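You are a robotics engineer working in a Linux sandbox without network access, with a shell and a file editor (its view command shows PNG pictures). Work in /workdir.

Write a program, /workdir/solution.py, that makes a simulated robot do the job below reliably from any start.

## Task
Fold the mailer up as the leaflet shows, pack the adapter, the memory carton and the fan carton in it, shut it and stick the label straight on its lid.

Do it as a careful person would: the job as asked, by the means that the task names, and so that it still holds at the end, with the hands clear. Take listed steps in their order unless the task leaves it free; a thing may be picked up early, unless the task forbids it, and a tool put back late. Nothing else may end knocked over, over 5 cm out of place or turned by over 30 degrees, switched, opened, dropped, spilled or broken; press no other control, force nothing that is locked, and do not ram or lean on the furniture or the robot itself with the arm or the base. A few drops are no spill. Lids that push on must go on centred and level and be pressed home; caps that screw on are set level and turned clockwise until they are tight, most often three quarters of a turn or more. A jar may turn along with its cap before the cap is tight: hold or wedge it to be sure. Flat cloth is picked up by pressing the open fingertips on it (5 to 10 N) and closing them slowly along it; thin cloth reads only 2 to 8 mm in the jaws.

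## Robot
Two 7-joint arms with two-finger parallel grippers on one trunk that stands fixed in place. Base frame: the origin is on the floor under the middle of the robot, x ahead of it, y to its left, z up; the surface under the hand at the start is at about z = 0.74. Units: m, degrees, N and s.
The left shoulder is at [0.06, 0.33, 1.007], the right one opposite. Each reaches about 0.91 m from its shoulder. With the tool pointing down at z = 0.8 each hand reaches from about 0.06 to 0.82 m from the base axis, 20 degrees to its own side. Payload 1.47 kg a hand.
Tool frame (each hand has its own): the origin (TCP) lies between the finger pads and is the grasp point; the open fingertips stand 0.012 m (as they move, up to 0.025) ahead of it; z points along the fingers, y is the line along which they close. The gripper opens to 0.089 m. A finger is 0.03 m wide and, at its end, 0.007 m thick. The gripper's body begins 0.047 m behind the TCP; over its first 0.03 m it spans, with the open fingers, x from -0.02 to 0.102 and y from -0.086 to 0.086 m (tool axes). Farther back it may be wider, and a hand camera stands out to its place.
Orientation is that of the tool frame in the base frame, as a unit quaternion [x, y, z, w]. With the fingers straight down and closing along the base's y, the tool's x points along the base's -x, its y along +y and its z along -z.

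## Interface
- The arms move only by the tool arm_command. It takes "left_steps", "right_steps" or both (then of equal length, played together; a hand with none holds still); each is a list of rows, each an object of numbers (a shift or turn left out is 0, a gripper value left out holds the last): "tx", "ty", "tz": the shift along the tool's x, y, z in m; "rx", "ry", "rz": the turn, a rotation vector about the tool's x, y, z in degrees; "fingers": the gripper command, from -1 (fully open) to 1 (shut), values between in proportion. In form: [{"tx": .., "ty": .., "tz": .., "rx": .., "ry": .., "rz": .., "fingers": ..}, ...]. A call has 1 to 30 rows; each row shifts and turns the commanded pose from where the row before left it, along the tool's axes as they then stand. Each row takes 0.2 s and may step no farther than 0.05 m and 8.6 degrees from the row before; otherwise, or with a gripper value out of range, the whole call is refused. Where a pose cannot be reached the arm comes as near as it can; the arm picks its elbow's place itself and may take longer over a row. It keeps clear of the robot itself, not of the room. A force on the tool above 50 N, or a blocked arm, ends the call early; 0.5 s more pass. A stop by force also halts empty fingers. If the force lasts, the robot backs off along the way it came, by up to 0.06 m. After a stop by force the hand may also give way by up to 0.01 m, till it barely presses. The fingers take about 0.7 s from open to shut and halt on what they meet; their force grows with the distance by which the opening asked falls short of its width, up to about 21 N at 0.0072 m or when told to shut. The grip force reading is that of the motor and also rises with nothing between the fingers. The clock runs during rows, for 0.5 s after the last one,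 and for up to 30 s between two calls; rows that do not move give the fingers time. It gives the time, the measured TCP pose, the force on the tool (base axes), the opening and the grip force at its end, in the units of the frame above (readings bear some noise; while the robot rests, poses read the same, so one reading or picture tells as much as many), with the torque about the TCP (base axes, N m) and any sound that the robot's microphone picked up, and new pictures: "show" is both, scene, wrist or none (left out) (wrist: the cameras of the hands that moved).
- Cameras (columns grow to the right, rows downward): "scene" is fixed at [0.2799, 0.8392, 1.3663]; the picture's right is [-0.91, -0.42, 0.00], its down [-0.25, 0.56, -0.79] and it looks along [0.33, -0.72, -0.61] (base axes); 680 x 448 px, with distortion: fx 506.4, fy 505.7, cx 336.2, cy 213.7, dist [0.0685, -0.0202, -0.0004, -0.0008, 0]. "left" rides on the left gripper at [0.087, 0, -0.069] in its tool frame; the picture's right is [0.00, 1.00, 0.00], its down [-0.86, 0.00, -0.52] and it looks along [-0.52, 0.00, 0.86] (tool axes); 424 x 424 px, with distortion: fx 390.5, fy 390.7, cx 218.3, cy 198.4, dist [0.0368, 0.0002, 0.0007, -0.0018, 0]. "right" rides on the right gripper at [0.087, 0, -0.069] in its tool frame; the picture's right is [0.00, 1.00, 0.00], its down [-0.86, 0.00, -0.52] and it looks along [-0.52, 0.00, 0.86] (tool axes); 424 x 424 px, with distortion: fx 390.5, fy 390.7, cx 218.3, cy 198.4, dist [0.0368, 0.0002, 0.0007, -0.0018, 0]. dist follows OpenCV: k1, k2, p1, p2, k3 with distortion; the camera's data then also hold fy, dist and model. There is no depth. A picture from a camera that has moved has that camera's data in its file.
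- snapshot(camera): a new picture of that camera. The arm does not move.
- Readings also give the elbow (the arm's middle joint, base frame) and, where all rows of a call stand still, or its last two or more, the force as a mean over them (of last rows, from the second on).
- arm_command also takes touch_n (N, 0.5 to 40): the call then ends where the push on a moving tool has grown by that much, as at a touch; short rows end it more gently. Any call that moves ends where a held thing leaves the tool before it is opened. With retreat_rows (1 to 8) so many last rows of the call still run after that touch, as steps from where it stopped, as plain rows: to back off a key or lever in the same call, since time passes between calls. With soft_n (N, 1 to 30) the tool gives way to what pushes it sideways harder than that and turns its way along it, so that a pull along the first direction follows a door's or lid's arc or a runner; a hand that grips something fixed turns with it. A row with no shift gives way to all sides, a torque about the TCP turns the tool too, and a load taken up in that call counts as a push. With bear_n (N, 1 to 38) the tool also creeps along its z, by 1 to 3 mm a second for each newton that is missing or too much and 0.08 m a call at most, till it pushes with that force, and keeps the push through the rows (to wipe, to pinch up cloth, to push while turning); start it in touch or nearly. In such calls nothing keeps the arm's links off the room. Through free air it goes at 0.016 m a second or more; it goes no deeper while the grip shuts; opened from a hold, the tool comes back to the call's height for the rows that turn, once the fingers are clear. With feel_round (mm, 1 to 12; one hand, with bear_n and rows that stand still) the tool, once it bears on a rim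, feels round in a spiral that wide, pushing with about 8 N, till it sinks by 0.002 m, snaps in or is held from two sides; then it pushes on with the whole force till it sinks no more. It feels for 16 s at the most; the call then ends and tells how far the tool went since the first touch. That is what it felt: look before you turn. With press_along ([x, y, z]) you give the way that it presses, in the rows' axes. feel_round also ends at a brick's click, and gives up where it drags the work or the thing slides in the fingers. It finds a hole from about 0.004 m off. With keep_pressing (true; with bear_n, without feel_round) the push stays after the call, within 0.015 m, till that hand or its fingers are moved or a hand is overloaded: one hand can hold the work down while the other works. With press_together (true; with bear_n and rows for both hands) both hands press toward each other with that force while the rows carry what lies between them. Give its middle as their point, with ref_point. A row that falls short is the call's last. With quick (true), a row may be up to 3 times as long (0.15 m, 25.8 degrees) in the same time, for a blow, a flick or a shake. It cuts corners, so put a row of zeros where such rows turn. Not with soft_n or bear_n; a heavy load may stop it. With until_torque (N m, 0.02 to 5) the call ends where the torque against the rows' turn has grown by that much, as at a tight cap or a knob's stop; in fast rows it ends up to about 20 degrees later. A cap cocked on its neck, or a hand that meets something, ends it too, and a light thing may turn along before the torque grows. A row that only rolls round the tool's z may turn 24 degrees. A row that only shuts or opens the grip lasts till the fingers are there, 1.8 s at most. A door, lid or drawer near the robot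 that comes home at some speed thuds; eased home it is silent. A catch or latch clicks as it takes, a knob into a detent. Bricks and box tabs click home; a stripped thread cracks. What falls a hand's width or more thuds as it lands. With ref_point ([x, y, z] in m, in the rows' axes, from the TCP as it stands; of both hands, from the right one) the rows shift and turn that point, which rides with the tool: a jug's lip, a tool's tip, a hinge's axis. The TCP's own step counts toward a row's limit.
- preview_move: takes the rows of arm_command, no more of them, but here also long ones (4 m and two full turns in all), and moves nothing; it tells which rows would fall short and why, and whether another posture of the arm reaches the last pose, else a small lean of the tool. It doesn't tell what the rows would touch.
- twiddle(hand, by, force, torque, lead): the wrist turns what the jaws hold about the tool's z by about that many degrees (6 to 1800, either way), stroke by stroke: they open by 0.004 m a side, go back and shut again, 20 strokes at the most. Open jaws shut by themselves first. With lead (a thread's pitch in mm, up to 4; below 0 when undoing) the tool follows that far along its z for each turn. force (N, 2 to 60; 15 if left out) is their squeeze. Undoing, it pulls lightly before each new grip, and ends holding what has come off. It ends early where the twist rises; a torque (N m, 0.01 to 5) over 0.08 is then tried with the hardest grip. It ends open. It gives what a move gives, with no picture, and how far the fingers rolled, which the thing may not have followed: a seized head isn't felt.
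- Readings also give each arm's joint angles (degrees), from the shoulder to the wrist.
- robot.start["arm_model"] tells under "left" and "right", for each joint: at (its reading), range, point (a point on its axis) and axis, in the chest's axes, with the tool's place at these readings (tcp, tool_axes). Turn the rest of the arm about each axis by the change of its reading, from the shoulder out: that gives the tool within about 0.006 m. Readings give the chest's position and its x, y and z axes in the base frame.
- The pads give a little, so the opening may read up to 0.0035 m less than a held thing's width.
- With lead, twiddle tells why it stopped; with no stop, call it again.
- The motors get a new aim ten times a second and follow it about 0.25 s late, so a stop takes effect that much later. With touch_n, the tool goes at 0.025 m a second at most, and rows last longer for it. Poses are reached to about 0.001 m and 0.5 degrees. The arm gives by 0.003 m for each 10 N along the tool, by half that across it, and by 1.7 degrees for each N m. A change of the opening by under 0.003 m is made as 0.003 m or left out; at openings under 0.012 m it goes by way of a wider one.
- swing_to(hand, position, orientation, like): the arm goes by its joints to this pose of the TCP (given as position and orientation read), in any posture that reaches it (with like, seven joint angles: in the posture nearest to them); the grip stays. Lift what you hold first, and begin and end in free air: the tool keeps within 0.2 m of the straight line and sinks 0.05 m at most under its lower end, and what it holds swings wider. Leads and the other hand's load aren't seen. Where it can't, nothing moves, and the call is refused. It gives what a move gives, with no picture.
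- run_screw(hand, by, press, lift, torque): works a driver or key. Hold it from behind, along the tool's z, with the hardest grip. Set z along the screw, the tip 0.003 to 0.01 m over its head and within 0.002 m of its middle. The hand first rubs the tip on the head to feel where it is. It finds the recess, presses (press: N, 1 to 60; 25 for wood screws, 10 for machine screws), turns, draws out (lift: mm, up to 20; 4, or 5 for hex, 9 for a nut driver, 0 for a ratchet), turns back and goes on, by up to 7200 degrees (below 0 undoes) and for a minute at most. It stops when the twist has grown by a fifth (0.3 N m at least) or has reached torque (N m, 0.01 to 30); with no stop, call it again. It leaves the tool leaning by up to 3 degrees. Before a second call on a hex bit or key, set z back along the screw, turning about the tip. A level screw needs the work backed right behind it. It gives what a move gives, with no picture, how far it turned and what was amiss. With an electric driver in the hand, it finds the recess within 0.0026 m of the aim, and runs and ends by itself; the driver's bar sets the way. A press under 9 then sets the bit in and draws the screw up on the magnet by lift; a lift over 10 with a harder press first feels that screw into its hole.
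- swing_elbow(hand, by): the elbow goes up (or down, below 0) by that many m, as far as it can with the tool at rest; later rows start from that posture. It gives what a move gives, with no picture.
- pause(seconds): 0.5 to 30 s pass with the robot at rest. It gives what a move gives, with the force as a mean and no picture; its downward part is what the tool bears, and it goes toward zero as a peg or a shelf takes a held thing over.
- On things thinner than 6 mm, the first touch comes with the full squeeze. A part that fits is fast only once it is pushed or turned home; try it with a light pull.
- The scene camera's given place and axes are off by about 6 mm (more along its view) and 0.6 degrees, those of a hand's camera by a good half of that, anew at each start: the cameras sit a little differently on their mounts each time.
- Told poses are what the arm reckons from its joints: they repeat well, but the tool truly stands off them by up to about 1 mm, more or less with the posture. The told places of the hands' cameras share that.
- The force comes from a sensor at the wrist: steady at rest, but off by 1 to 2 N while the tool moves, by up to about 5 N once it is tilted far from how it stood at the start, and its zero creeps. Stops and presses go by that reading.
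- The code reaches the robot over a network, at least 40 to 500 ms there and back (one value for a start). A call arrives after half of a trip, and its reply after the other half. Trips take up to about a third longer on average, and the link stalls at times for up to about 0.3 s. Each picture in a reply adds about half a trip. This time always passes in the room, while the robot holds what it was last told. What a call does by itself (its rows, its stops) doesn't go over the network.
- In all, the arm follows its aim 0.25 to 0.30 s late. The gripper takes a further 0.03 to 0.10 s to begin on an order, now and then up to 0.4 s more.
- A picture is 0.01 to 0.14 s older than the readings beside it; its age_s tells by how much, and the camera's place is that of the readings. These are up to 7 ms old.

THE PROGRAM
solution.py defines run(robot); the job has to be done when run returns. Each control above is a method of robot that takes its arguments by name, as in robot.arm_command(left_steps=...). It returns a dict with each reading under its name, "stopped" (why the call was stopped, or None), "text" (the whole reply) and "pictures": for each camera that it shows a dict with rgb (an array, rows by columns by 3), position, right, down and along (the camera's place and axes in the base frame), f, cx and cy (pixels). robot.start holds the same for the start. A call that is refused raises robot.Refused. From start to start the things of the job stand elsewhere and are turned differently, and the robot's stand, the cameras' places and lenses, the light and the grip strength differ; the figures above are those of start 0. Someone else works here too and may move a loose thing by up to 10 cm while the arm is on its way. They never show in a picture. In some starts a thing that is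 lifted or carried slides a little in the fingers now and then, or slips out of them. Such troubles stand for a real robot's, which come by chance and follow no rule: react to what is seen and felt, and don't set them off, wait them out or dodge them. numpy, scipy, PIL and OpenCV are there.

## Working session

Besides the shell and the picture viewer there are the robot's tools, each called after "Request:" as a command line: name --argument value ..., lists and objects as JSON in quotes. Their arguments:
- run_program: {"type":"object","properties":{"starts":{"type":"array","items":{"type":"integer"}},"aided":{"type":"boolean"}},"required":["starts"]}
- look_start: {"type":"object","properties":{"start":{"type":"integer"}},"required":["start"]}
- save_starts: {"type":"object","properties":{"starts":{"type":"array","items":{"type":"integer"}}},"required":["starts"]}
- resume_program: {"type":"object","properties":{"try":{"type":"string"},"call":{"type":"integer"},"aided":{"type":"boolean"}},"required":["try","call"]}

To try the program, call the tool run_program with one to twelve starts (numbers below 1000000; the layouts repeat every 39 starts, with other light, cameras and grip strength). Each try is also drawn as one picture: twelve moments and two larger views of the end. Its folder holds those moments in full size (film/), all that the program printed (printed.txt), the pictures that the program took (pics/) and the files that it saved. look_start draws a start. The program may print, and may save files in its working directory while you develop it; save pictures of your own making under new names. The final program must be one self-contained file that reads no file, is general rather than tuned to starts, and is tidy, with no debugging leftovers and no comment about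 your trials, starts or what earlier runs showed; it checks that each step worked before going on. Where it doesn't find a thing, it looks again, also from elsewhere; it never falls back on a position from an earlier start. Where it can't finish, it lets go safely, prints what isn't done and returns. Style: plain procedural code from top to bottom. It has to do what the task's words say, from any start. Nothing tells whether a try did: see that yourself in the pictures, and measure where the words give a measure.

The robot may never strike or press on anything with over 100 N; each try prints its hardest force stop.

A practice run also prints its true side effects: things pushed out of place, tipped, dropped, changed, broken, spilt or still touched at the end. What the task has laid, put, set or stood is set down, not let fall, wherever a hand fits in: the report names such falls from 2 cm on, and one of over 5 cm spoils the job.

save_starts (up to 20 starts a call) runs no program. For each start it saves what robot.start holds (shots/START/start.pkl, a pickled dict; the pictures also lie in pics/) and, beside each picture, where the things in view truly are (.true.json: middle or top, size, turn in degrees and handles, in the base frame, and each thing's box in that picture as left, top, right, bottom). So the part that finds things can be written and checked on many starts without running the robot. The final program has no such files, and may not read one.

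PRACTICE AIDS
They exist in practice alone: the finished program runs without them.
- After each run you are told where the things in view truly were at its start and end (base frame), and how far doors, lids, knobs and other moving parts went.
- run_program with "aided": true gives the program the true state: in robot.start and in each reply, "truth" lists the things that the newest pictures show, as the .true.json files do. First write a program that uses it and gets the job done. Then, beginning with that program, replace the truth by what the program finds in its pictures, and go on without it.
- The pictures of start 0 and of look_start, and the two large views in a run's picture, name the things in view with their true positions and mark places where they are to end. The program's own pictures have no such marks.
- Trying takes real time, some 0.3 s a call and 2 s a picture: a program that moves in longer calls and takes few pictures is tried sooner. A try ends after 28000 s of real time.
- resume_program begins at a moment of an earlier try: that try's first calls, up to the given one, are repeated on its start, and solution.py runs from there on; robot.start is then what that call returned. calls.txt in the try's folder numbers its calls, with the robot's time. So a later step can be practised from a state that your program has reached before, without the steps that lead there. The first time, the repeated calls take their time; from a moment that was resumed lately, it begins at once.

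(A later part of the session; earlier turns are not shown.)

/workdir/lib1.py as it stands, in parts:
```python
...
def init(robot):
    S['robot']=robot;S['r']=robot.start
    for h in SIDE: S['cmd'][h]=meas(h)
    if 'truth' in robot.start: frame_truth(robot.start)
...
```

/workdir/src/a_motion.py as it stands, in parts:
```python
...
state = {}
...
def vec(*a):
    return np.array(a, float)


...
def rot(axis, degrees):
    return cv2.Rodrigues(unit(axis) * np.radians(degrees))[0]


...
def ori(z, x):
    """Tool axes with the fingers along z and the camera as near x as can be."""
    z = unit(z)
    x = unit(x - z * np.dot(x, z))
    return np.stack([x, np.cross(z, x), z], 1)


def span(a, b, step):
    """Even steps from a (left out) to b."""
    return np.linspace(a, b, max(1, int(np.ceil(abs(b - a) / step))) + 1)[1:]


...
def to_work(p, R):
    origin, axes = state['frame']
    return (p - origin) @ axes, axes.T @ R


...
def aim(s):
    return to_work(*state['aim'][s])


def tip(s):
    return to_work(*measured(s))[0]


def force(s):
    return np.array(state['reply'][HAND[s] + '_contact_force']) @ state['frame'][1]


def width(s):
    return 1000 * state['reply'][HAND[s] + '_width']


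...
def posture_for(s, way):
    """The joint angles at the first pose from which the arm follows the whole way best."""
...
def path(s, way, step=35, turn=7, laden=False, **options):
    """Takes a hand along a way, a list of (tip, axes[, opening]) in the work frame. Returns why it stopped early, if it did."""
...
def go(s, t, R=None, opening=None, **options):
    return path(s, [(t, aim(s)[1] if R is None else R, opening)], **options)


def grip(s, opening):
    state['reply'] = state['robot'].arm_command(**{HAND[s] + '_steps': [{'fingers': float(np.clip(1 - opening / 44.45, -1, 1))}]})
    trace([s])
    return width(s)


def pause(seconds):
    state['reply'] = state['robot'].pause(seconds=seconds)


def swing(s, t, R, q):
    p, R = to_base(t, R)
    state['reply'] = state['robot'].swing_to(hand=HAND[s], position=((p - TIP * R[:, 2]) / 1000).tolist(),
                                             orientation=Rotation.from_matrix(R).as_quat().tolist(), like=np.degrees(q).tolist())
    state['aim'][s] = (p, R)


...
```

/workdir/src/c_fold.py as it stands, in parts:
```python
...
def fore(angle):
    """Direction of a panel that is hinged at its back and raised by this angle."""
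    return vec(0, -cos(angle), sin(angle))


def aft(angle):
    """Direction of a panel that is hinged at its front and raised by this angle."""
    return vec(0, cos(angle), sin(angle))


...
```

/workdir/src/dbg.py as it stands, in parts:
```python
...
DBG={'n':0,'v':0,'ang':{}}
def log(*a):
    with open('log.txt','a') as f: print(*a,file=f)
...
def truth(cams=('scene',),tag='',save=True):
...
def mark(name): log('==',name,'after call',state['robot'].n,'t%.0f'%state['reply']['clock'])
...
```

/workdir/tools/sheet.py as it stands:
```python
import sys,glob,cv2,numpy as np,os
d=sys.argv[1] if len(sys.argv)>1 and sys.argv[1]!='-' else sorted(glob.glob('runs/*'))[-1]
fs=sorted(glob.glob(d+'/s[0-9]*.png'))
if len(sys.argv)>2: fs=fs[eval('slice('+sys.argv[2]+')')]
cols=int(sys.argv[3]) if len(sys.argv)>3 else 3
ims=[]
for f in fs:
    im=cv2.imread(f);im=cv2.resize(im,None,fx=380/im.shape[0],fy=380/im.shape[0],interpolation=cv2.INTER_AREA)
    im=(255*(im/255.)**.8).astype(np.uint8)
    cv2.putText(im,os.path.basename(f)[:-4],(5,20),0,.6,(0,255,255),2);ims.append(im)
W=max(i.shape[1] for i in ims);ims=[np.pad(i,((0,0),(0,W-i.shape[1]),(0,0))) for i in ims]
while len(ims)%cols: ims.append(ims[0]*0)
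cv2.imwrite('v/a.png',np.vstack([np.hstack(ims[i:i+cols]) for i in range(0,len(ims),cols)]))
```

Request:
resume_program --try "056_start6" --call 8 --aided true

```text
start 6: the program ran to its end; ended at 44 s after 36 calls; force stops 0; side effects: post label is still touched; picture: runs/058_start6/film.png
truly, at the start (base frame, m): mailer middle [0.421, 0.153, 0.741], turned -80.0 degrees; adapter middle [0.408, 0.443, 0.758], turned 98.0 degrees; mailer inside top [0.425, 0.154, 0.743], turned -80.0 degrees; memory carton middle [0.483, 0.454, 0.754], turned 98.0 degrees; fan carton middle [0.564, 0.465, 0.755], turned 98.0 degrees; label middle [0.695, -0.173, 0.815], turned -103.0 degrees; mailer right outer wall middle [0.442, 0.03, 0.741], turned to -0.0 degrees (shut 90.0, open 0.0); mailer right wall top middle [0.448, -0.005, 0.741], turned to 0.0 degrees (shut 90.0, open 0.0); mailer right inner wall middle [0.453, -0.038, 0.741], turned to 0.0 degrees (shut 90.0, open 0.0); mailer right back ear middle [0.528, 0.054, 0.741], turned to 0.0 degrees (shut 90.0, open 0.0); mailer right front ear middle [0.352, 0.023, 0.741], turned to -0.0 degrees (shut 90.0, open 0.0); mailer back wall middle [0.51, 0.168, 0.741], turned to -0.0 degrees (shut 90.0, open 0.0); mailer right lid wing middle [0.616, 0.08, 0.741], turned to 0.0 degrees (shut 90.0, open 0.0); mailer front wall middle [0.332, 0.138, 0.741], turned to -0.0 degrees (shut 90.0, open 0.0); mailer lid middle [0.597, 0.183, 0.741], turned to -0.0 degrees (shut 90.0, open 0.0); grey work tray middle [0.489, 0.454, 0.744], turned 98.0 degrees
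truly, at the end (base frame, m): fan carton middle [0.564, 0.465, 0.755], turned 98.0 degrees; label middle [0.711, -0.174, 0.837], turned -102.0 degrees; label feeder middle [0.731, -0.182, 0.777], turned -103.0 degrees; mailer right inner wall middle [0.453, -0.038, 0.741], turned to 0.0 degrees (shut 90.0, open 0.0); mailer right lid wing middle [0.616, 0.08, 0.741], turned to 0.0 degrees (shut 90.0, open 0.0); mailer right back ear middle [0.528, 0.054, 0.741], turned to 0.0 degrees (shut 90.0, open 0.0); mailer right wall top middle [0.448, -0.005, 0.741], turned to 0.0 degrees (shut 90.0, open 0.0); grey work tray middle [0.489, 0.454, 0.744], turned 98.0 degrees; mailer right outer wall middle [0.442, 0.03, 0.741], turned to -0.0 degrees (shut 90.0, open 0.0); mailer left lid wing middle [0.58, 0.287, 0.741], turned to 0.0 degrees (shut 90.0, open 0.0); mailer right front ear middle [0.352, 0.023, 0.741], turned to -0.0 degrees (shut 90.0, open 0.0); mailer tuck flap middle [0.681, 0.198, 0.741], turned to -0.0 degrees (shut 90.0, open 0.0)
truly, parts that move: mailer right outer wall turns from 90 (shut) to 0 (open) degrees: -0 at the start, -0 to -0 on the way, -0 at the end; mailer right wall top turns from 90 (shut) to 0 (open) degrees: 0 at the start, 0 to 0 on the way, 0 at the end; mailer right inner wall turns from 90 (shut) to 0 (open) degrees: 0 at the start, 0 to 0 on the way, 0 at the end; mailer right back ear turns from 90 (shut) to 0 (open) degrees: 0 at the start, 0 to 0 on the way, 0 at the end; mailer right front ear turns from 90 (shut) to 0 (open) degrees: -0 at the start, -0 to -0 on the way, -0 at the end; mailer back wall turns from 90 (shut) to 0 (open) degrees: -0 at the start, -0 to -0 on the way, -0 at the end; mailer right lid wing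 turns from 90 (shut) to 0 (open) degrees: 0 at the start, 0 to 0 on the way, 0 at the end; mailer front wall turns from 90 (shut) to 0 (open) degrees: -0 at the start, -0 to -0 on the way, -0 at the end
```

```bash
cd /workdir; ./lg | grep -v "#" | sed 's/array//g'
```

```text
r [-0 -28 77] F [1.2 1 -1.6] w19.9 
r [0 -67 84] F [1 1 -1.6] w19.9 
r [1 -67 134] F [1.1 0.9 -1.6] w19.9 
r [-0 10 111] F [0.8 0.1 -0.4] w0.0 
r [0 10 88] F [0.6 0.1 -0.8] w0.0 
r [-0 10 81] F [0.7 0.2 -0.3] w0.0 
r [-0 10 81] e [-0.4 0.1 3 ] F [0.3 -0.4 3.3] w0.0 
on [(([0., 0., 75]), -103.0, 0, [0.814, 0.816]), (([1., 37., 37]), -103.0, 0, [0.74, 0.815])]
r [1 7 81] e [0.6 0.9 2.9] F [0.4 2.1 2.6] w0.0 
drag [(([0., 0., 75]), -103.0, 0, [0.814, 0.816]), (([1., 37., 37]), -103.0, 0, [0.74, 0.815])]
r [1 1 81] e [0.8 1.2 3.1] F [0.7 2.1 2.6] w0.0 
drag [(([0., 0., 75]), -103.0, 0, [0.814, 0.816]), (([1., 37., 37]), -103.0, 0, [0.74, 0.815])]
r [0 -9 80] e [0.1 1.1 2.4] F [0.7 1.8 2.7] w0.0 
drag [(([0., 0., 75]), -103.0, 0, [0.814, 0.816]), (([1., 37., 37]), -103.0, 0, [0.74, 0.815])]
r [0 -10 170] F [0.5 0.4 -1.1] w0.0 
off [(([0., 0., 75]), -103.0, 0, [0.814, 0.816]), (([1., 37., 37]), -103.0, 0, [0.74, 0.815])]
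== dragged after call 30 t30
r [38 -31 78] F [1.2 0.8 -1.3] w24.0 
r [39 -31 79] F [3.3 1 0 ] w0.5 
r [39 -31 79] F [3.5 1.6 0.5] w0.5 
r [37 -24 90] F [2.6 -2.4 2 ] w0.5 
r [37 -24 90] e [-0.9 -2.6 -3.9] F [-0.1 -3.2 -4.2] w0.5 
peel [(([-2., 6., 89]), -103.0, 0, [0.814, 0.843]), (([1., 37., 37]), -103.0, 0, [0.74, 0.815])]
r [37 -24 92] e [-0.8 -5.3 -6.5] F [0.5 -6.2 -6.9] w0.7 
peel [(([-2., 6., 89]), -103.0, 0, [0.814, 0.844]), (([1., 37., 37]), -103.0, 0, [0.74, 0.815])]
r [38 -13 107] F [1 0.2 -0.8] w0.5 
peel [(([-3., 16., 97]), -102.0, 20, [0.815, 0.858]), (([1., 37., 37]), -103.0, 0, [0.74, 0.815])]
```

```bash
cd /workdir; cat > r1.py <<'E'
def run(robot):
    init(robot,30);state['frame']=(vec(695,-173,740),rot(Z,-103));DBG['lid']=1;DBG['v']=0
    def see(tag,save=False):
        T=truth(('scene','right'),tag,save);log(tag,tip(1).round(),force(1),[(to_work(1000*np.array(T[k]['centre']),np.eye(3))[0].round(),T[k]['yaw'],T[k]['tilt'],T[k]['foot_top_z'])[:4 if k=='label' else 3] for k in ('label','label feeder') if k in T])
    try:
        def at(a,L): return vec(38,-15+L,75)+(17+L)*fore(a),ori(aft(-a),X)
        t,R=at(20,0);swing(1,t+[0,-50,120],R,posture_for(1,[(t+[0,-50,120],R),(t,R),at(60,20)])[1])
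        path(1,[(t+[0,-50,40],R,24),(t+[0,-50,5],R),(t-2*Z,R)]);go(1,t,opening=0);grip(1,0);mark('pinch')
        for L in (3,6,9,12,16,22,30,45):
            go(1,t+L*Z,step=3);see('lift',L==30)
        go(1,t+90*Z,step=5);pause(2);see('up',True);mark('up')
    except Trouble as e: log('TROUBLE',e)
E
./mk r1.py
```

```text
(no output)
```

Request:
resume_program --try "058_start6" --call 30 --aided true

```text
start 6: the program ran to its end; ended at 52 s after 32 calls; force stops 0; side effects: post label is still touched; picture: runs/059_start6/film.png
truly, at the start (base frame, m): mailer middle [0.421, 0.153, 0.741], turned -80.0 degrees; adapter middle [0.408, 0.443, 0.758], turned 98.0 degrees; mailer inside top [0.425, 0.154, 0.743], turned -80.0 degrees; memory carton middle [0.483, 0.454, 0.754], turned 98.0 degrees; fan carton middle [0.564, 0.465, 0.755], turned 98.0 degrees; label middle [0.695, -0.173, 0.815], turned -103.0 degrees; mailer right outer wall middle [0.442, 0.03, 0.741], turned to -0.0 degrees (shut 90.0, open 0.0); mailer right wall top middle [0.448, -0.005, 0.741], turned to 0.0 degrees (shut 90.0, open 0.0); mailer right inner wall middle [0.453, -0.038, 0.741], turned to 0.0 degrees (shut 90.0, open 0.0); mailer right back ear middle [0.528, 0.054, 0.741], turned to 0.0 degrees (shut 90.0, open 0.0); mailer right front ear middle [0.352, 0.023, 0.741], turned to -0.0 degrees (shut 90.0, open 0.0); mailer back wall middle [0.51, 0.168, 0.741], turned to -0.0 degrees (shut 90.0, open 0.0); mailer right lid wing middle [0.616, 0.08, 0.741], turned to 0.0 degrees (shut 90.0, open 0.0); mailer front wall middle [0.332, 0.138, 0.741], turned to -0.0 degrees (shut 90.0, open 0.0); mailer lid middle [0.597, 0.183, 0.741], turned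 to -0.0 degrees (shut 90.0, open 0.0); grey work tray middle [0.489, 0.454, 0.744], turned 98.0 degrees
truly, at the end (base frame, m): mailer middle [0.421, 0.153, 0.741], turned -80.0 degrees; fan carton middle [0.564, 0.465, 0.755], turned 98.0 degrees; label middle [0.687, -0.174, 0.889], turned -98.0 degrees; label feeder middle [0.718, -0.181, 0.777], turned -104.0 degrees; mailer right inner wall middle [0.453, -0.038, 0.741], turned to 0.0 degrees (shut 90.0, open 0.0); mailer right wall top middle [0.448, -0.005, 0.741], turned to 0.0 degrees (shut 90.0, open 0.0); mailer right back ear middle [0.528, 0.054, 0.741], turned to 0.0 degrees (shut 90.0, open 0.0); grey work tray middle [0.489, 0.454, 0.744], turned 98.0 degrees; mailer right outer wall middle [0.442, 0.03, 0.741], turned to -0.0 degrees (shut 90.0, open 0.0); mailer left lid wing middle [0.58, 0.287, 0.741], turned to 0.0 degrees (shut 90.0, open 0.0); mailer right front ear middle [0.352, 0.023, 0.741], turned to -0.0 degrees (shut 90.0, open 0.0); mailer left inner wall middle [0.388, 0.344, 0.741], turned to 0.0 degrees (shut 90.0, open 0.0); mailer lid middle [0.597, 0.183, 0.741], turned to -0.0 degrees (shut 90.0, open 0.0); mailer left wall top middle [0.393, 0.31, 0.741], turned to 0.0 degrees (shut 90.0, open 0.0); mailer tuck flap middle [0.681, 0.198, 0.741], turned to -0.0 degrees (shut 90.0, open 0.0); mailer left outer wall middle [0.399, 0.276, 0.741], turned to -0.0 degrees (shut 90.0, open 0.0)
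truly, parts that move: mailer right outer wall turns from 90 (shut) to 0 (open) degrees: -0 at the start, -0 to -0 on the way, -0 at the end; mailer right wall top turns from 90 (shut) to 0 (open) degrees: 0 at the start, 0 to 0 on the way, 0 at the end; mailer right inner wall turns from 90 (shut) to 0 (open) degrees: 0 at the start, 0 to 0 on the way, 0 at the end; mailer right back ear turns from 90 (shut) to 0 (open) degrees: 0 at the start, 0 to 0 on the way, 0 at the end; mailer right front ear turns from 90 (shut) to 0 (open) degrees: -0 at the start, -0 to -0 on the way, -0 at the end; mailer back wall turns from 90 (shut) to 0 (open) degrees: -0 at the start, -0 to -0 on the way, -0 at the end; mailer right lid wing turns from 90 (shut) to 0 (open) degrees: 0 at the start, 0 to 0 on the way, 0 at the end; mailer front wall turns from 90 (shut) to 0 (open) degrees: -0 at the start, -0 to -0 on the way, -0 at the end
```

```bash
cd /workdir; ./lg | grep -v "#" | grep -v "^r " | sed 's/array//g'; python3 tools/sheet.py - 0,9,1 1
```

```text
== pinch after call 34 t36
lift [38 -31 81] [0.5 2.9 -5.7] [(([-0., 1., 80]), -103.0, 0, [0.814, 0.827]), (([1., 37., 37]), -103.0, 0)]
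lift [38 -31 82] [-0.9 4.9 -12.4] [(([-0., 1., 81]), -103.0, 0, [0.814, 0.828]), (([1., 37., 37]), -103.0, 0)]
lift [38 -31 83] [-0.4 4.1 -14.4] [(([-0., 1., 82]), -103.0, 0, [0.814, 0.829]), (([1., 36., 38]), -103.0, 0)]
lift [39 -31 85] [-0.4 5.8 -15.2] [(([1., 1., 84]), -103.0, 1, [0.816, 0.831]), (([1., 36., 39]), -103.0, 1)]
lift [39 -31 90] [-0.5 5.1 -15.4] [(([1., 1., 87]), -103.0, 4, [0.818, 0.836]), (([1., 35., 41]), -103.0, 4)]
lift [39 -31 96] [0 4.3 -14.5] [(([2., 1., 92]), -104.0, 7, [0.821, 0.842]), (([3., 32., 45]), -104.0, 7)]
lift [38 -31 110] [1 0.9 -1.4] [(([0., -2., 96]), -102.0, 26, [0.815, 0.857]), (([3., 24., 37]), -104.0, 0)]
lift [38 -31 125] [1.2 0.9 -1.5] [(([1., -6., 105]), -99.0, 35, [0.815, 0.876]), (([3., 24., 37]), -104.0, 0)]
up [39 -31 170] [1 0.9 -1.2] [(([3., -8., 149]), -98.0, 37, [0.856, 0.921]), (([3., 24., 37]), -104.0, 0)]
== up after call 62 t52
```

View /workdir/v/a.png

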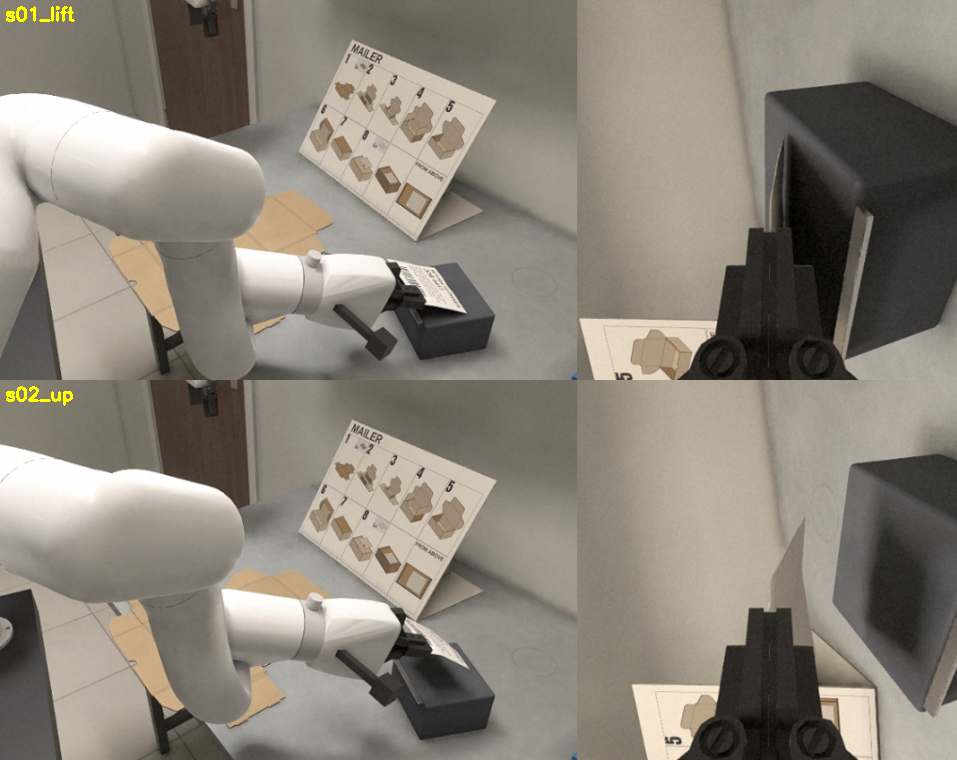

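```bash
cd /workdir; cat > r1.py <<'E'
def run(robot):
    init(robot,8);state['frame']=(vec(695,-173,740),rot(Z,-103));DBG['lid']=1;DBG['v']=0
    def see(tag,save=False):
        T=truth(('right',),tag,save);log(tag,tip(1).round(),force(1),state['reply']['right_torque'],width(1),[(to_work(1000*np.array(T[k]['centre']),np.eye(3))[0].round(),T[k]['yaw'],T[k]['tilt']) for k in ('label','label feeder') if k in T])
    try:
        t,R=aim(1);see('0')
        go(1,t+2*Z);see('up')
        for a in (2,4,6,8,11,14,18,24,0):
            go(1,t+2*Z,rot(Y,a)@R,turn=2);see('roll%d'%a)
        go(1,t+7*Z);see('up')
    except Trouble as e: log('TROUBLE',e)
E
./mk r1.py
```

```text
(no output)
```

Request:
resume_program --try "056_start6" --call 8 --aided true

```text
start 6: the program ran to its end; ended at 28 s after 23 calls; force stops 0; side effects: post label is still touched; picture: runs/060_start6/film.png
truly, at the start (base frame, m): mailer middle [0.421, 0.153, 0.741], turned -80.0 degrees; adapter middle [0.408, 0.443, 0.758], turned 98.0 degrees; mailer inside top [0.425, 0.154, 0.743], turned -80.0 degrees; memory carton middle [0.483, 0.454, 0.754], turned 98.0 degrees; fan carton middle [0.564, 0.465, 0.755], turned 98.0 degrees; label middle [0.695, -0.173, 0.815], turned -103.0 degrees; mailer right outer wall middle [0.442, 0.03, 0.741], turned to -0.0 degrees (shut 90.0, open 0.0); mailer right wall top middle [0.448, -0.005, 0.741], turned to 0.0 degrees (shut 90.0, open 0.0); mailer right inner wall middle [0.453, -0.038, 0.741], turned to 0.0 degrees (shut 90.0, open 0.0); mailer right back ear middle [0.528, 0.054, 0.741], turned to 0.0 degrees (shut 90.0, open 0.0); mailer right front ear middle [0.352, 0.023, 0.741], turned to -0.0 degrees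 (shut 90.0, open 0.0); mailer back wall middle [0.51, 0.168, 0.741], turned to -0.0 degrees (shut 90.0, open 0.0); mailer right lid wing middle [0.616, 0.08, 0.741], turned to 0.0 degrees (shut 90.0, open 0.0); mailer front wall middle [0.332, 0.138, 0.741], turned to -0.0 degrees (shut 90.0, open 0.0); mailer lid middle [0.597, 0.183, 0.741], turned to -0.0 degrees (shut 90.0, open 0.0); grey work tray middle [0.489, 0.454, 0.744], turned 98.0 degrees
truly, at the end (base frame, m): mailer middle [0.421, 0.153, 0.741], turned -80.0 degrees; mailer inside top [0.425, 0.154, 0.743], turned -80.0 degrees; fan carton middle [0.564, 0.465, 0.755], turned 98.0 degrees; label middle [0.695, -0.173, 0.82], turned -103.0 degrees; label feeder middle [0.731, -0.181, 0.778], turned -103.0 degrees; mailer right inner wall middle [0.453, -0.038, 0.741], turned to 0.0 degrees (shut 90.0, open 0.0); mailer right lid wing middle [0.616, 0.08, 0.741], turned to 0.0 degrees (shut 90.0, open 0.0); mailer right back ear middle [0.528, 0.054, 0.741], turned to 0.0 degrees (shut 90.0, open 0.0); mailer right outer wall middle [0.442, 0.03, 0.741], turned to -0.0 degrees (shut 90.0, open 0.0); grey work tray middle [0.489, 0.454, 0.744], turned 98.0 degrees; mailer right front ear middle [0.352, 0.023, 0.741], turned to -0.0 degrees (shut 90.0, open 0.0); mailer lid middle [0.597, 0.183, 0.741], turned to -0.0 degrees (shut 90.0, open 0.0); mailer tuck flap middle [0.681, 0.198, 0.741], turned to -0.0 degrees (shut 90.0, open 0.0); mailer left lid wing middle [0.58, 0.287, 0.741], turned to 0.0 degrees (shut 90.0, open 0.0); mailer front wall middle [0.332, 0.138, 0.741], turned to -0.0 degrees (shut 90.0, open 0.0); mailer left outer wall middle [0.399, 0.276, 0.741], turned to -0.0 degrees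 (shut 90.0, open 0.0)
truly, parts that move: mailer right outer wall turns from 90 (shut) to 0 (open) degrees: -0 at the start, -0 to -0 on the way, -0 at the end; mailer right wall top turns from 90 (shut) to 0 (open) degrees: 0 at the start, 0 to 0 on the way, 0 at the end; mailer right inner wall turns from 90 (shut) to 0 (open) degrees: 0 at the start, 0 to 0 on the way, 0 at the end; mailer right back ear turns from 90 (shut) to 0 (open) degrees: 0 at the start, 0 to 0 on the way, 0 at the end; mailer right front ear turns from 90 (shut) to 0 (open) degrees: -0 at the start, -0 to -0 on the way, -0 at the end; mailer back wall turns from 90 (shut) to 0 (open) degrees: -0 at the start, -0 to -0 on the way, -0 at the end; mailer right lid wing turns from 90 (shut) to 0 (open) degrees: 0 at the start, 0 to 0 on the way, 0 at the end; mailer front wall turns from 90 (shut) to 0 (open) degrees: -0 at the start, -0 to -0 on the way, -0 at the end
```

```bash
cd /workdir; ./lg | grep -v "#" | grep -v "^r " | sed 's/array//g'
```

```text
0 [-0 -28 78] [1.7 1.3 0.5] [0.0, -0.28, 0.16] 0.5 [(([0., 0., 78]), -103.0, 0), (([1., 37., 37]), -103.0, 0)]
up [-0 -28 78] [0.3 3 -5.9] [0.14, -0.08, 0.25] 0.5 [(([0., 0., 78]), -103.0, 0), (([1., 37., 37]), -103.0, 0)]
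roll2 [-0 -28 78] [-0.3 1.7 -7.3] [-0.65, 0.17, 0.04] 0.7 [(([0., 0., 78]), -103.0, 0), (([1., 37., 37]), -103.0, 0)]
roll4 [-0 -28 78] [-0.3 1.5 -8.3] [-0.69, 0.22, 0.05] 1.7 [(([0., 0., 78]), -103.0, 0), (([1., 37., 38]), -103.0, 0)]
roll6 [-0 -28 78] [1 -0.7 -7.6] [-0.77, 0.18, -0.07] 2.9 [(([0., 0., 78]), -103.0, 0), (([1., 37., 38]), -103.0, 0)]
roll8 [1 -28 79] [0.6 1.1 -8.5] [-0.77, 0.24, 0.05] 3.6 [(([1., 0., 78]), -103.0, 0), (([1., 37., 38]), -103.0, 0)]
roll11 [0 -28 78] [0.4 0.9 -7.7] [-0.81, 0.22, -0.04] 5.3 [(([1., 0., 78]), -103.0, 0), (([1., 37., 38]), -103.0, 0)]
roll14 [1 -28 78] [1.3 0.7 -7.5] [-0.89, 0.21, -0.07] 6.7 [(([1., 0., 78]), -103.0, 0), (([1., 37., 38]), -103.0, 0)]
roll18 [1 -28 78] [2.9 0.3 -7.8] [-1.0, 0.25, -0.03] 8.9 [(([1., 0., 78]), -103.0, 0), (([1., 37., 38]), -103.0, 0)]
roll24 [0 -27 78] [3.1 2.4 -7.9] [-1.0, 0.27, 0.09] 12.5 [(([0., 0., 78]), -103.0, 0), (([-0., 37., 38]), -103.0, 0)]
roll0 [-1 -27 78] [-0 2.9 -10.9] [0.22, 0.06, 0.45] 0.5 [(([-1., 1., 78]), -104.0, 0), (([-0., 37., 37]), -104.0, 0)]
up [-0 -27 80] [-1.4 5.3 -14.9] [0.3, 0.22, 0.48] 0.7 [(([0., 0., 80]), -103.0, 1), (([-0., 37., 38]), -103.0, 1)]
```

```bash
cd /workdir; cat > r1.py <<'E'
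def run(robot):
    init(robot,34);state['frame']=(vec(695,-173,740),rot(Z,-103));DBG['lid']=1;DBG['v']=0
    def see(tag,save=False):
        T=truth(('right',),tag,save);log(tag,state['reply']['clock'],tip(1).round(),force(1),state['reply']['right_torque'],width(1),[(to_work(1000*np.array(T[k]['centre']),np.eye(3))[0].round(),T[k]['yaw'],T[k]['tilt']) for k in ('label','label feeder') if k in T])
    try:
        def at(a,L): return vec(38,-15+L,75)+(17+L)*fore(a),ori(aft(-a),X)
        path(1,[at(a,0) for a in span(20,60,5)])
        for L in (0,6,8,10,11,12,13,14,15,16,18,20,24):
            path(1,[at(60,L)],step=3);see('L%d'%L)
    except Trouble as e: log('TROUBLE',e)
E
./mk r1.py
```

```text
(no output)
```

Request:
resume_program --try "059_start6" --call 34 --aided true

```text
start 6: the program ran to its end; ended at 51 s after 27 calls; force stops 0; side effects: post label is still touched; picture: runs/061_start6/film.png
truly, at the start (base frame, m): mailer middle [0.421, 0.153, 0.741], turned -80.0 degrees; adapter middle [0.408, 0.443, 0.758], turned 98.0 degrees; mailer inside top [0.425, 0.154, 0.743], turned -80.0 degrees; memory carton middle [0.483, 0.454, 0.754], turned 98.0 degrees; fan carton middle [0.564, 0.465, 0.755], turned 98.0 degrees; label middle [0.695, -0.173, 0.815], turned -103.0 degrees; mailer right outer wall middle [0.442, 0.03, 0.741], turned to -0.0 degrees (shut 90.0, open 0.0); mailer right wall top middle [0.448, -0.005, 0.741], turned to 0.0 degrees (shut 90.0, open 0.0); mailer right inner wall middle [0.453, -0.038, 0.741], turned to 0.0 degrees (shut 90.0, open 0.0); mailer right back ear middle [0.528, 0.054, 0.741], turned to 0.0 degrees (shut 90.0, open 0.0); mailer right front ear middle [0.352, 0.023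, 0.741], turned to -0.0 degrees (shut 90.0, open 0.0); mailer back wall middle [0.51, 0.168, 0.741], turned to -0.0 degrees (shut 90.0, open 0.0); mailer right lid wing middle [0.616, 0.08, 0.741], turned to 0.0 degrees (shut 90.0, open 0.0); mailer front wall middle [0.332, 0.138, 0.741], turned to -0.0 degrees (shut 90.0, open 0.0); mailer lid middle [0.597, 0.183, 0.741], turned to -0.0 degrees (shut 90.0, open 0.0); grey work tray middle [0.489, 0.454, 0.744], turned 98.0 degrees
truly, at the end (base frame, m): fan carton middle [0.564, 0.465, 0.755], turned 98.0 degrees; label middle [0.714, -0.175, 0.837], turned -103.0 degrees; label feeder middle [0.731, -0.182, 0.777], turned -103.0 degrees; mailer right inner wall middle [0.453, -0.038, 0.741], turned to 0.0 degrees (shut 90.0, open 0.0); mailer right lid wing middle [0.616, 0.08, 0.741], turned to 0.0 degrees (shut 90.0, open 0.0); mailer right back ear middle [0.528, 0.054, 0.741], turned to 0.0 degrees (shut 90.0, open 0.0); mailer right wall top middle [0.448, -0.005, 0.741], turned to 0.0 degrees (shut 90.0, open 0.0); grey work tray middle [0.489, 0.454, 0.744], turned 98.0 degrees; mailer right outer wall middle [0.442, 0.03, 0.741], turned to -0.0 degrees (shut 90.0, open 0.0); mailer left lid wing middle [0.58, 0.287, 0.741], turned to 0.0 degrees (shut 90.0, open 0.0); mailer right front ear middle [0.352, 0.023, 0.741], turned to -0.0 degrees (shut 90.0, open 0.0); mailer tuck flap middle [0.681, 0.198, 0.741], turned to -0.0 degrees (shut 90.0, open 0.0)
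truly, parts that move: mailer right outer wall turns from 90 (shut) to 0 (open) degrees: -0 at the start, -0 to -0 on the way, -0 at the end; mailer right wall top turns from 90 (shut) to 0 (open) degrees: 0 at the start, 0 to 0 on the way, 0 at the end; mailer right inner wall turns from 90 (shut) to 0 (open) degrees: 0 at the start, 0 to 0 on the way, 0 at the end; mailer right back ear turns from 90 (shut) to 0 (open) degrees: 0 at the start, 0 to 0 on the way, 0 at the end; mailer right front ear turns from 90 (shut) to 0 (open) degrees: -0 at the start, -0 to -0 on the way, -0 at the end; mailer back wall turns from 90 (shut) to 0 (open) degrees: -0 at the start, -0 to -0 on the way, -0 at the end; mailer right lid wing turns from 90 (shut) to 0 (open) degrees: 0 at the start, 0 to 0 on the way, 0 at the end; mailer front wall turns from 90 (shut) to 0 (open) degrees: -0 at the start, -0 to -0 on the way, -0 at the end
```

```bash
cd /workdir; ./lg | grep -v "#" | grep -v "^r " | sed 's/array//g'
```

```text
L0 39.3 [37 -24 89] [-0.3 -0.7 -0.3] [0.11, 0.01, 0.07] 0.5 [(([-2., 6., 88]), -103.0, 0), (([1., 37., 37]), -103.0, 0)]
L6 40.5 [38 -24 90] [0.8 -4.3 -5.5] [0.08, 0.19, 0.13] 0.5 [(([-2., 6., 89]), -103.0, 0), (([1., 37., 37]), -103.0, 0)]
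L8 41.4 [37 -24 91] [1.3 -6 -5.6] [0.09, 0.29, 0.18] 0.7 [(([-2., 6., 89]), -103.0, 0), (([1., 37., 37]), -103.0, 0)]
L10 42.3 [37 -24 92] [1.2 -7.7 -5.6] [0.09, 0.35, 0.2] 0.7 [(([-2., 6., 89]), -103.0, 0), (([1., 37., 37]), -103.0, 0)]
L11 43.2 [37 -23 93] [1.2 -7.7 -5.8] [0.1, 0.38, 0.19] 0.7 [(([-2., 6., 89]), -103.0, 0), (([1., 37., 38]), -103.0, 0)]
L12 44.1 [38 -18 100] [0.6 0.4 -0.7] [0.09, -0.03, 0.04] 0.5 [(([-2., 14., 93]), -103.0, 12), (([1., 37., 37]), -103.0, 0)]
L13 45.0 [38 -18 101] [0.7 0.4 -0.6] [0.09, -0.03, 0.05] 0.5 [(([-2., 14., 93]), -103.0, 13), (([1., 37., 37]), -103.0, 0)]
L14 46.0 [38 -16 102] [0.8 0.3 -0.8] [0.09, -0.05, 0.06] 0.5 [(([-2., 15., 94]), -103.0, 14), (([1., 37., 37]), -103.0, 0)]
L15 46.9 [37 -16 103] [0.8 0.3 -0.7] [0.09, -0.04, 0.05] 0.5 [(([-3., 15., 94]), -103.0, 15), (([1., 37., 37]), -103.0, 0)]
L16 47.8 [37 -15 104] [0.8 0.3 -0.7] [0.09, -0.05, 0.05] 0.5 [(([-3., 16., 94]), -103.0, 16), (([1., 37., 37]), -103.0, 0)]
L18 48.7 [37 -14 105] [0.7 0.1 -0.6] [0.07, -0.06, 0.04] 0.5 [(([-2., 17., 95]), -103.0, 16), (([1., 37., 37]), -103.0, 0)]
L20 49.6 [38 -13 106] [1 0.2 -0.8] [0.12, -0.05, 0.07] 0.5 [(([-2., 18., 96]), -103.0, 18), (([1., 37., 37]), -103.0, 0)]
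L24 50.7 [38 -11 111] [0.8 0.3 -0.9] [0.08, -0.05, 0.04] 0.5 [(([-2., 19., 97]), -103.0, 21), (([1., 37., 37]), -103.0, 0)]
```

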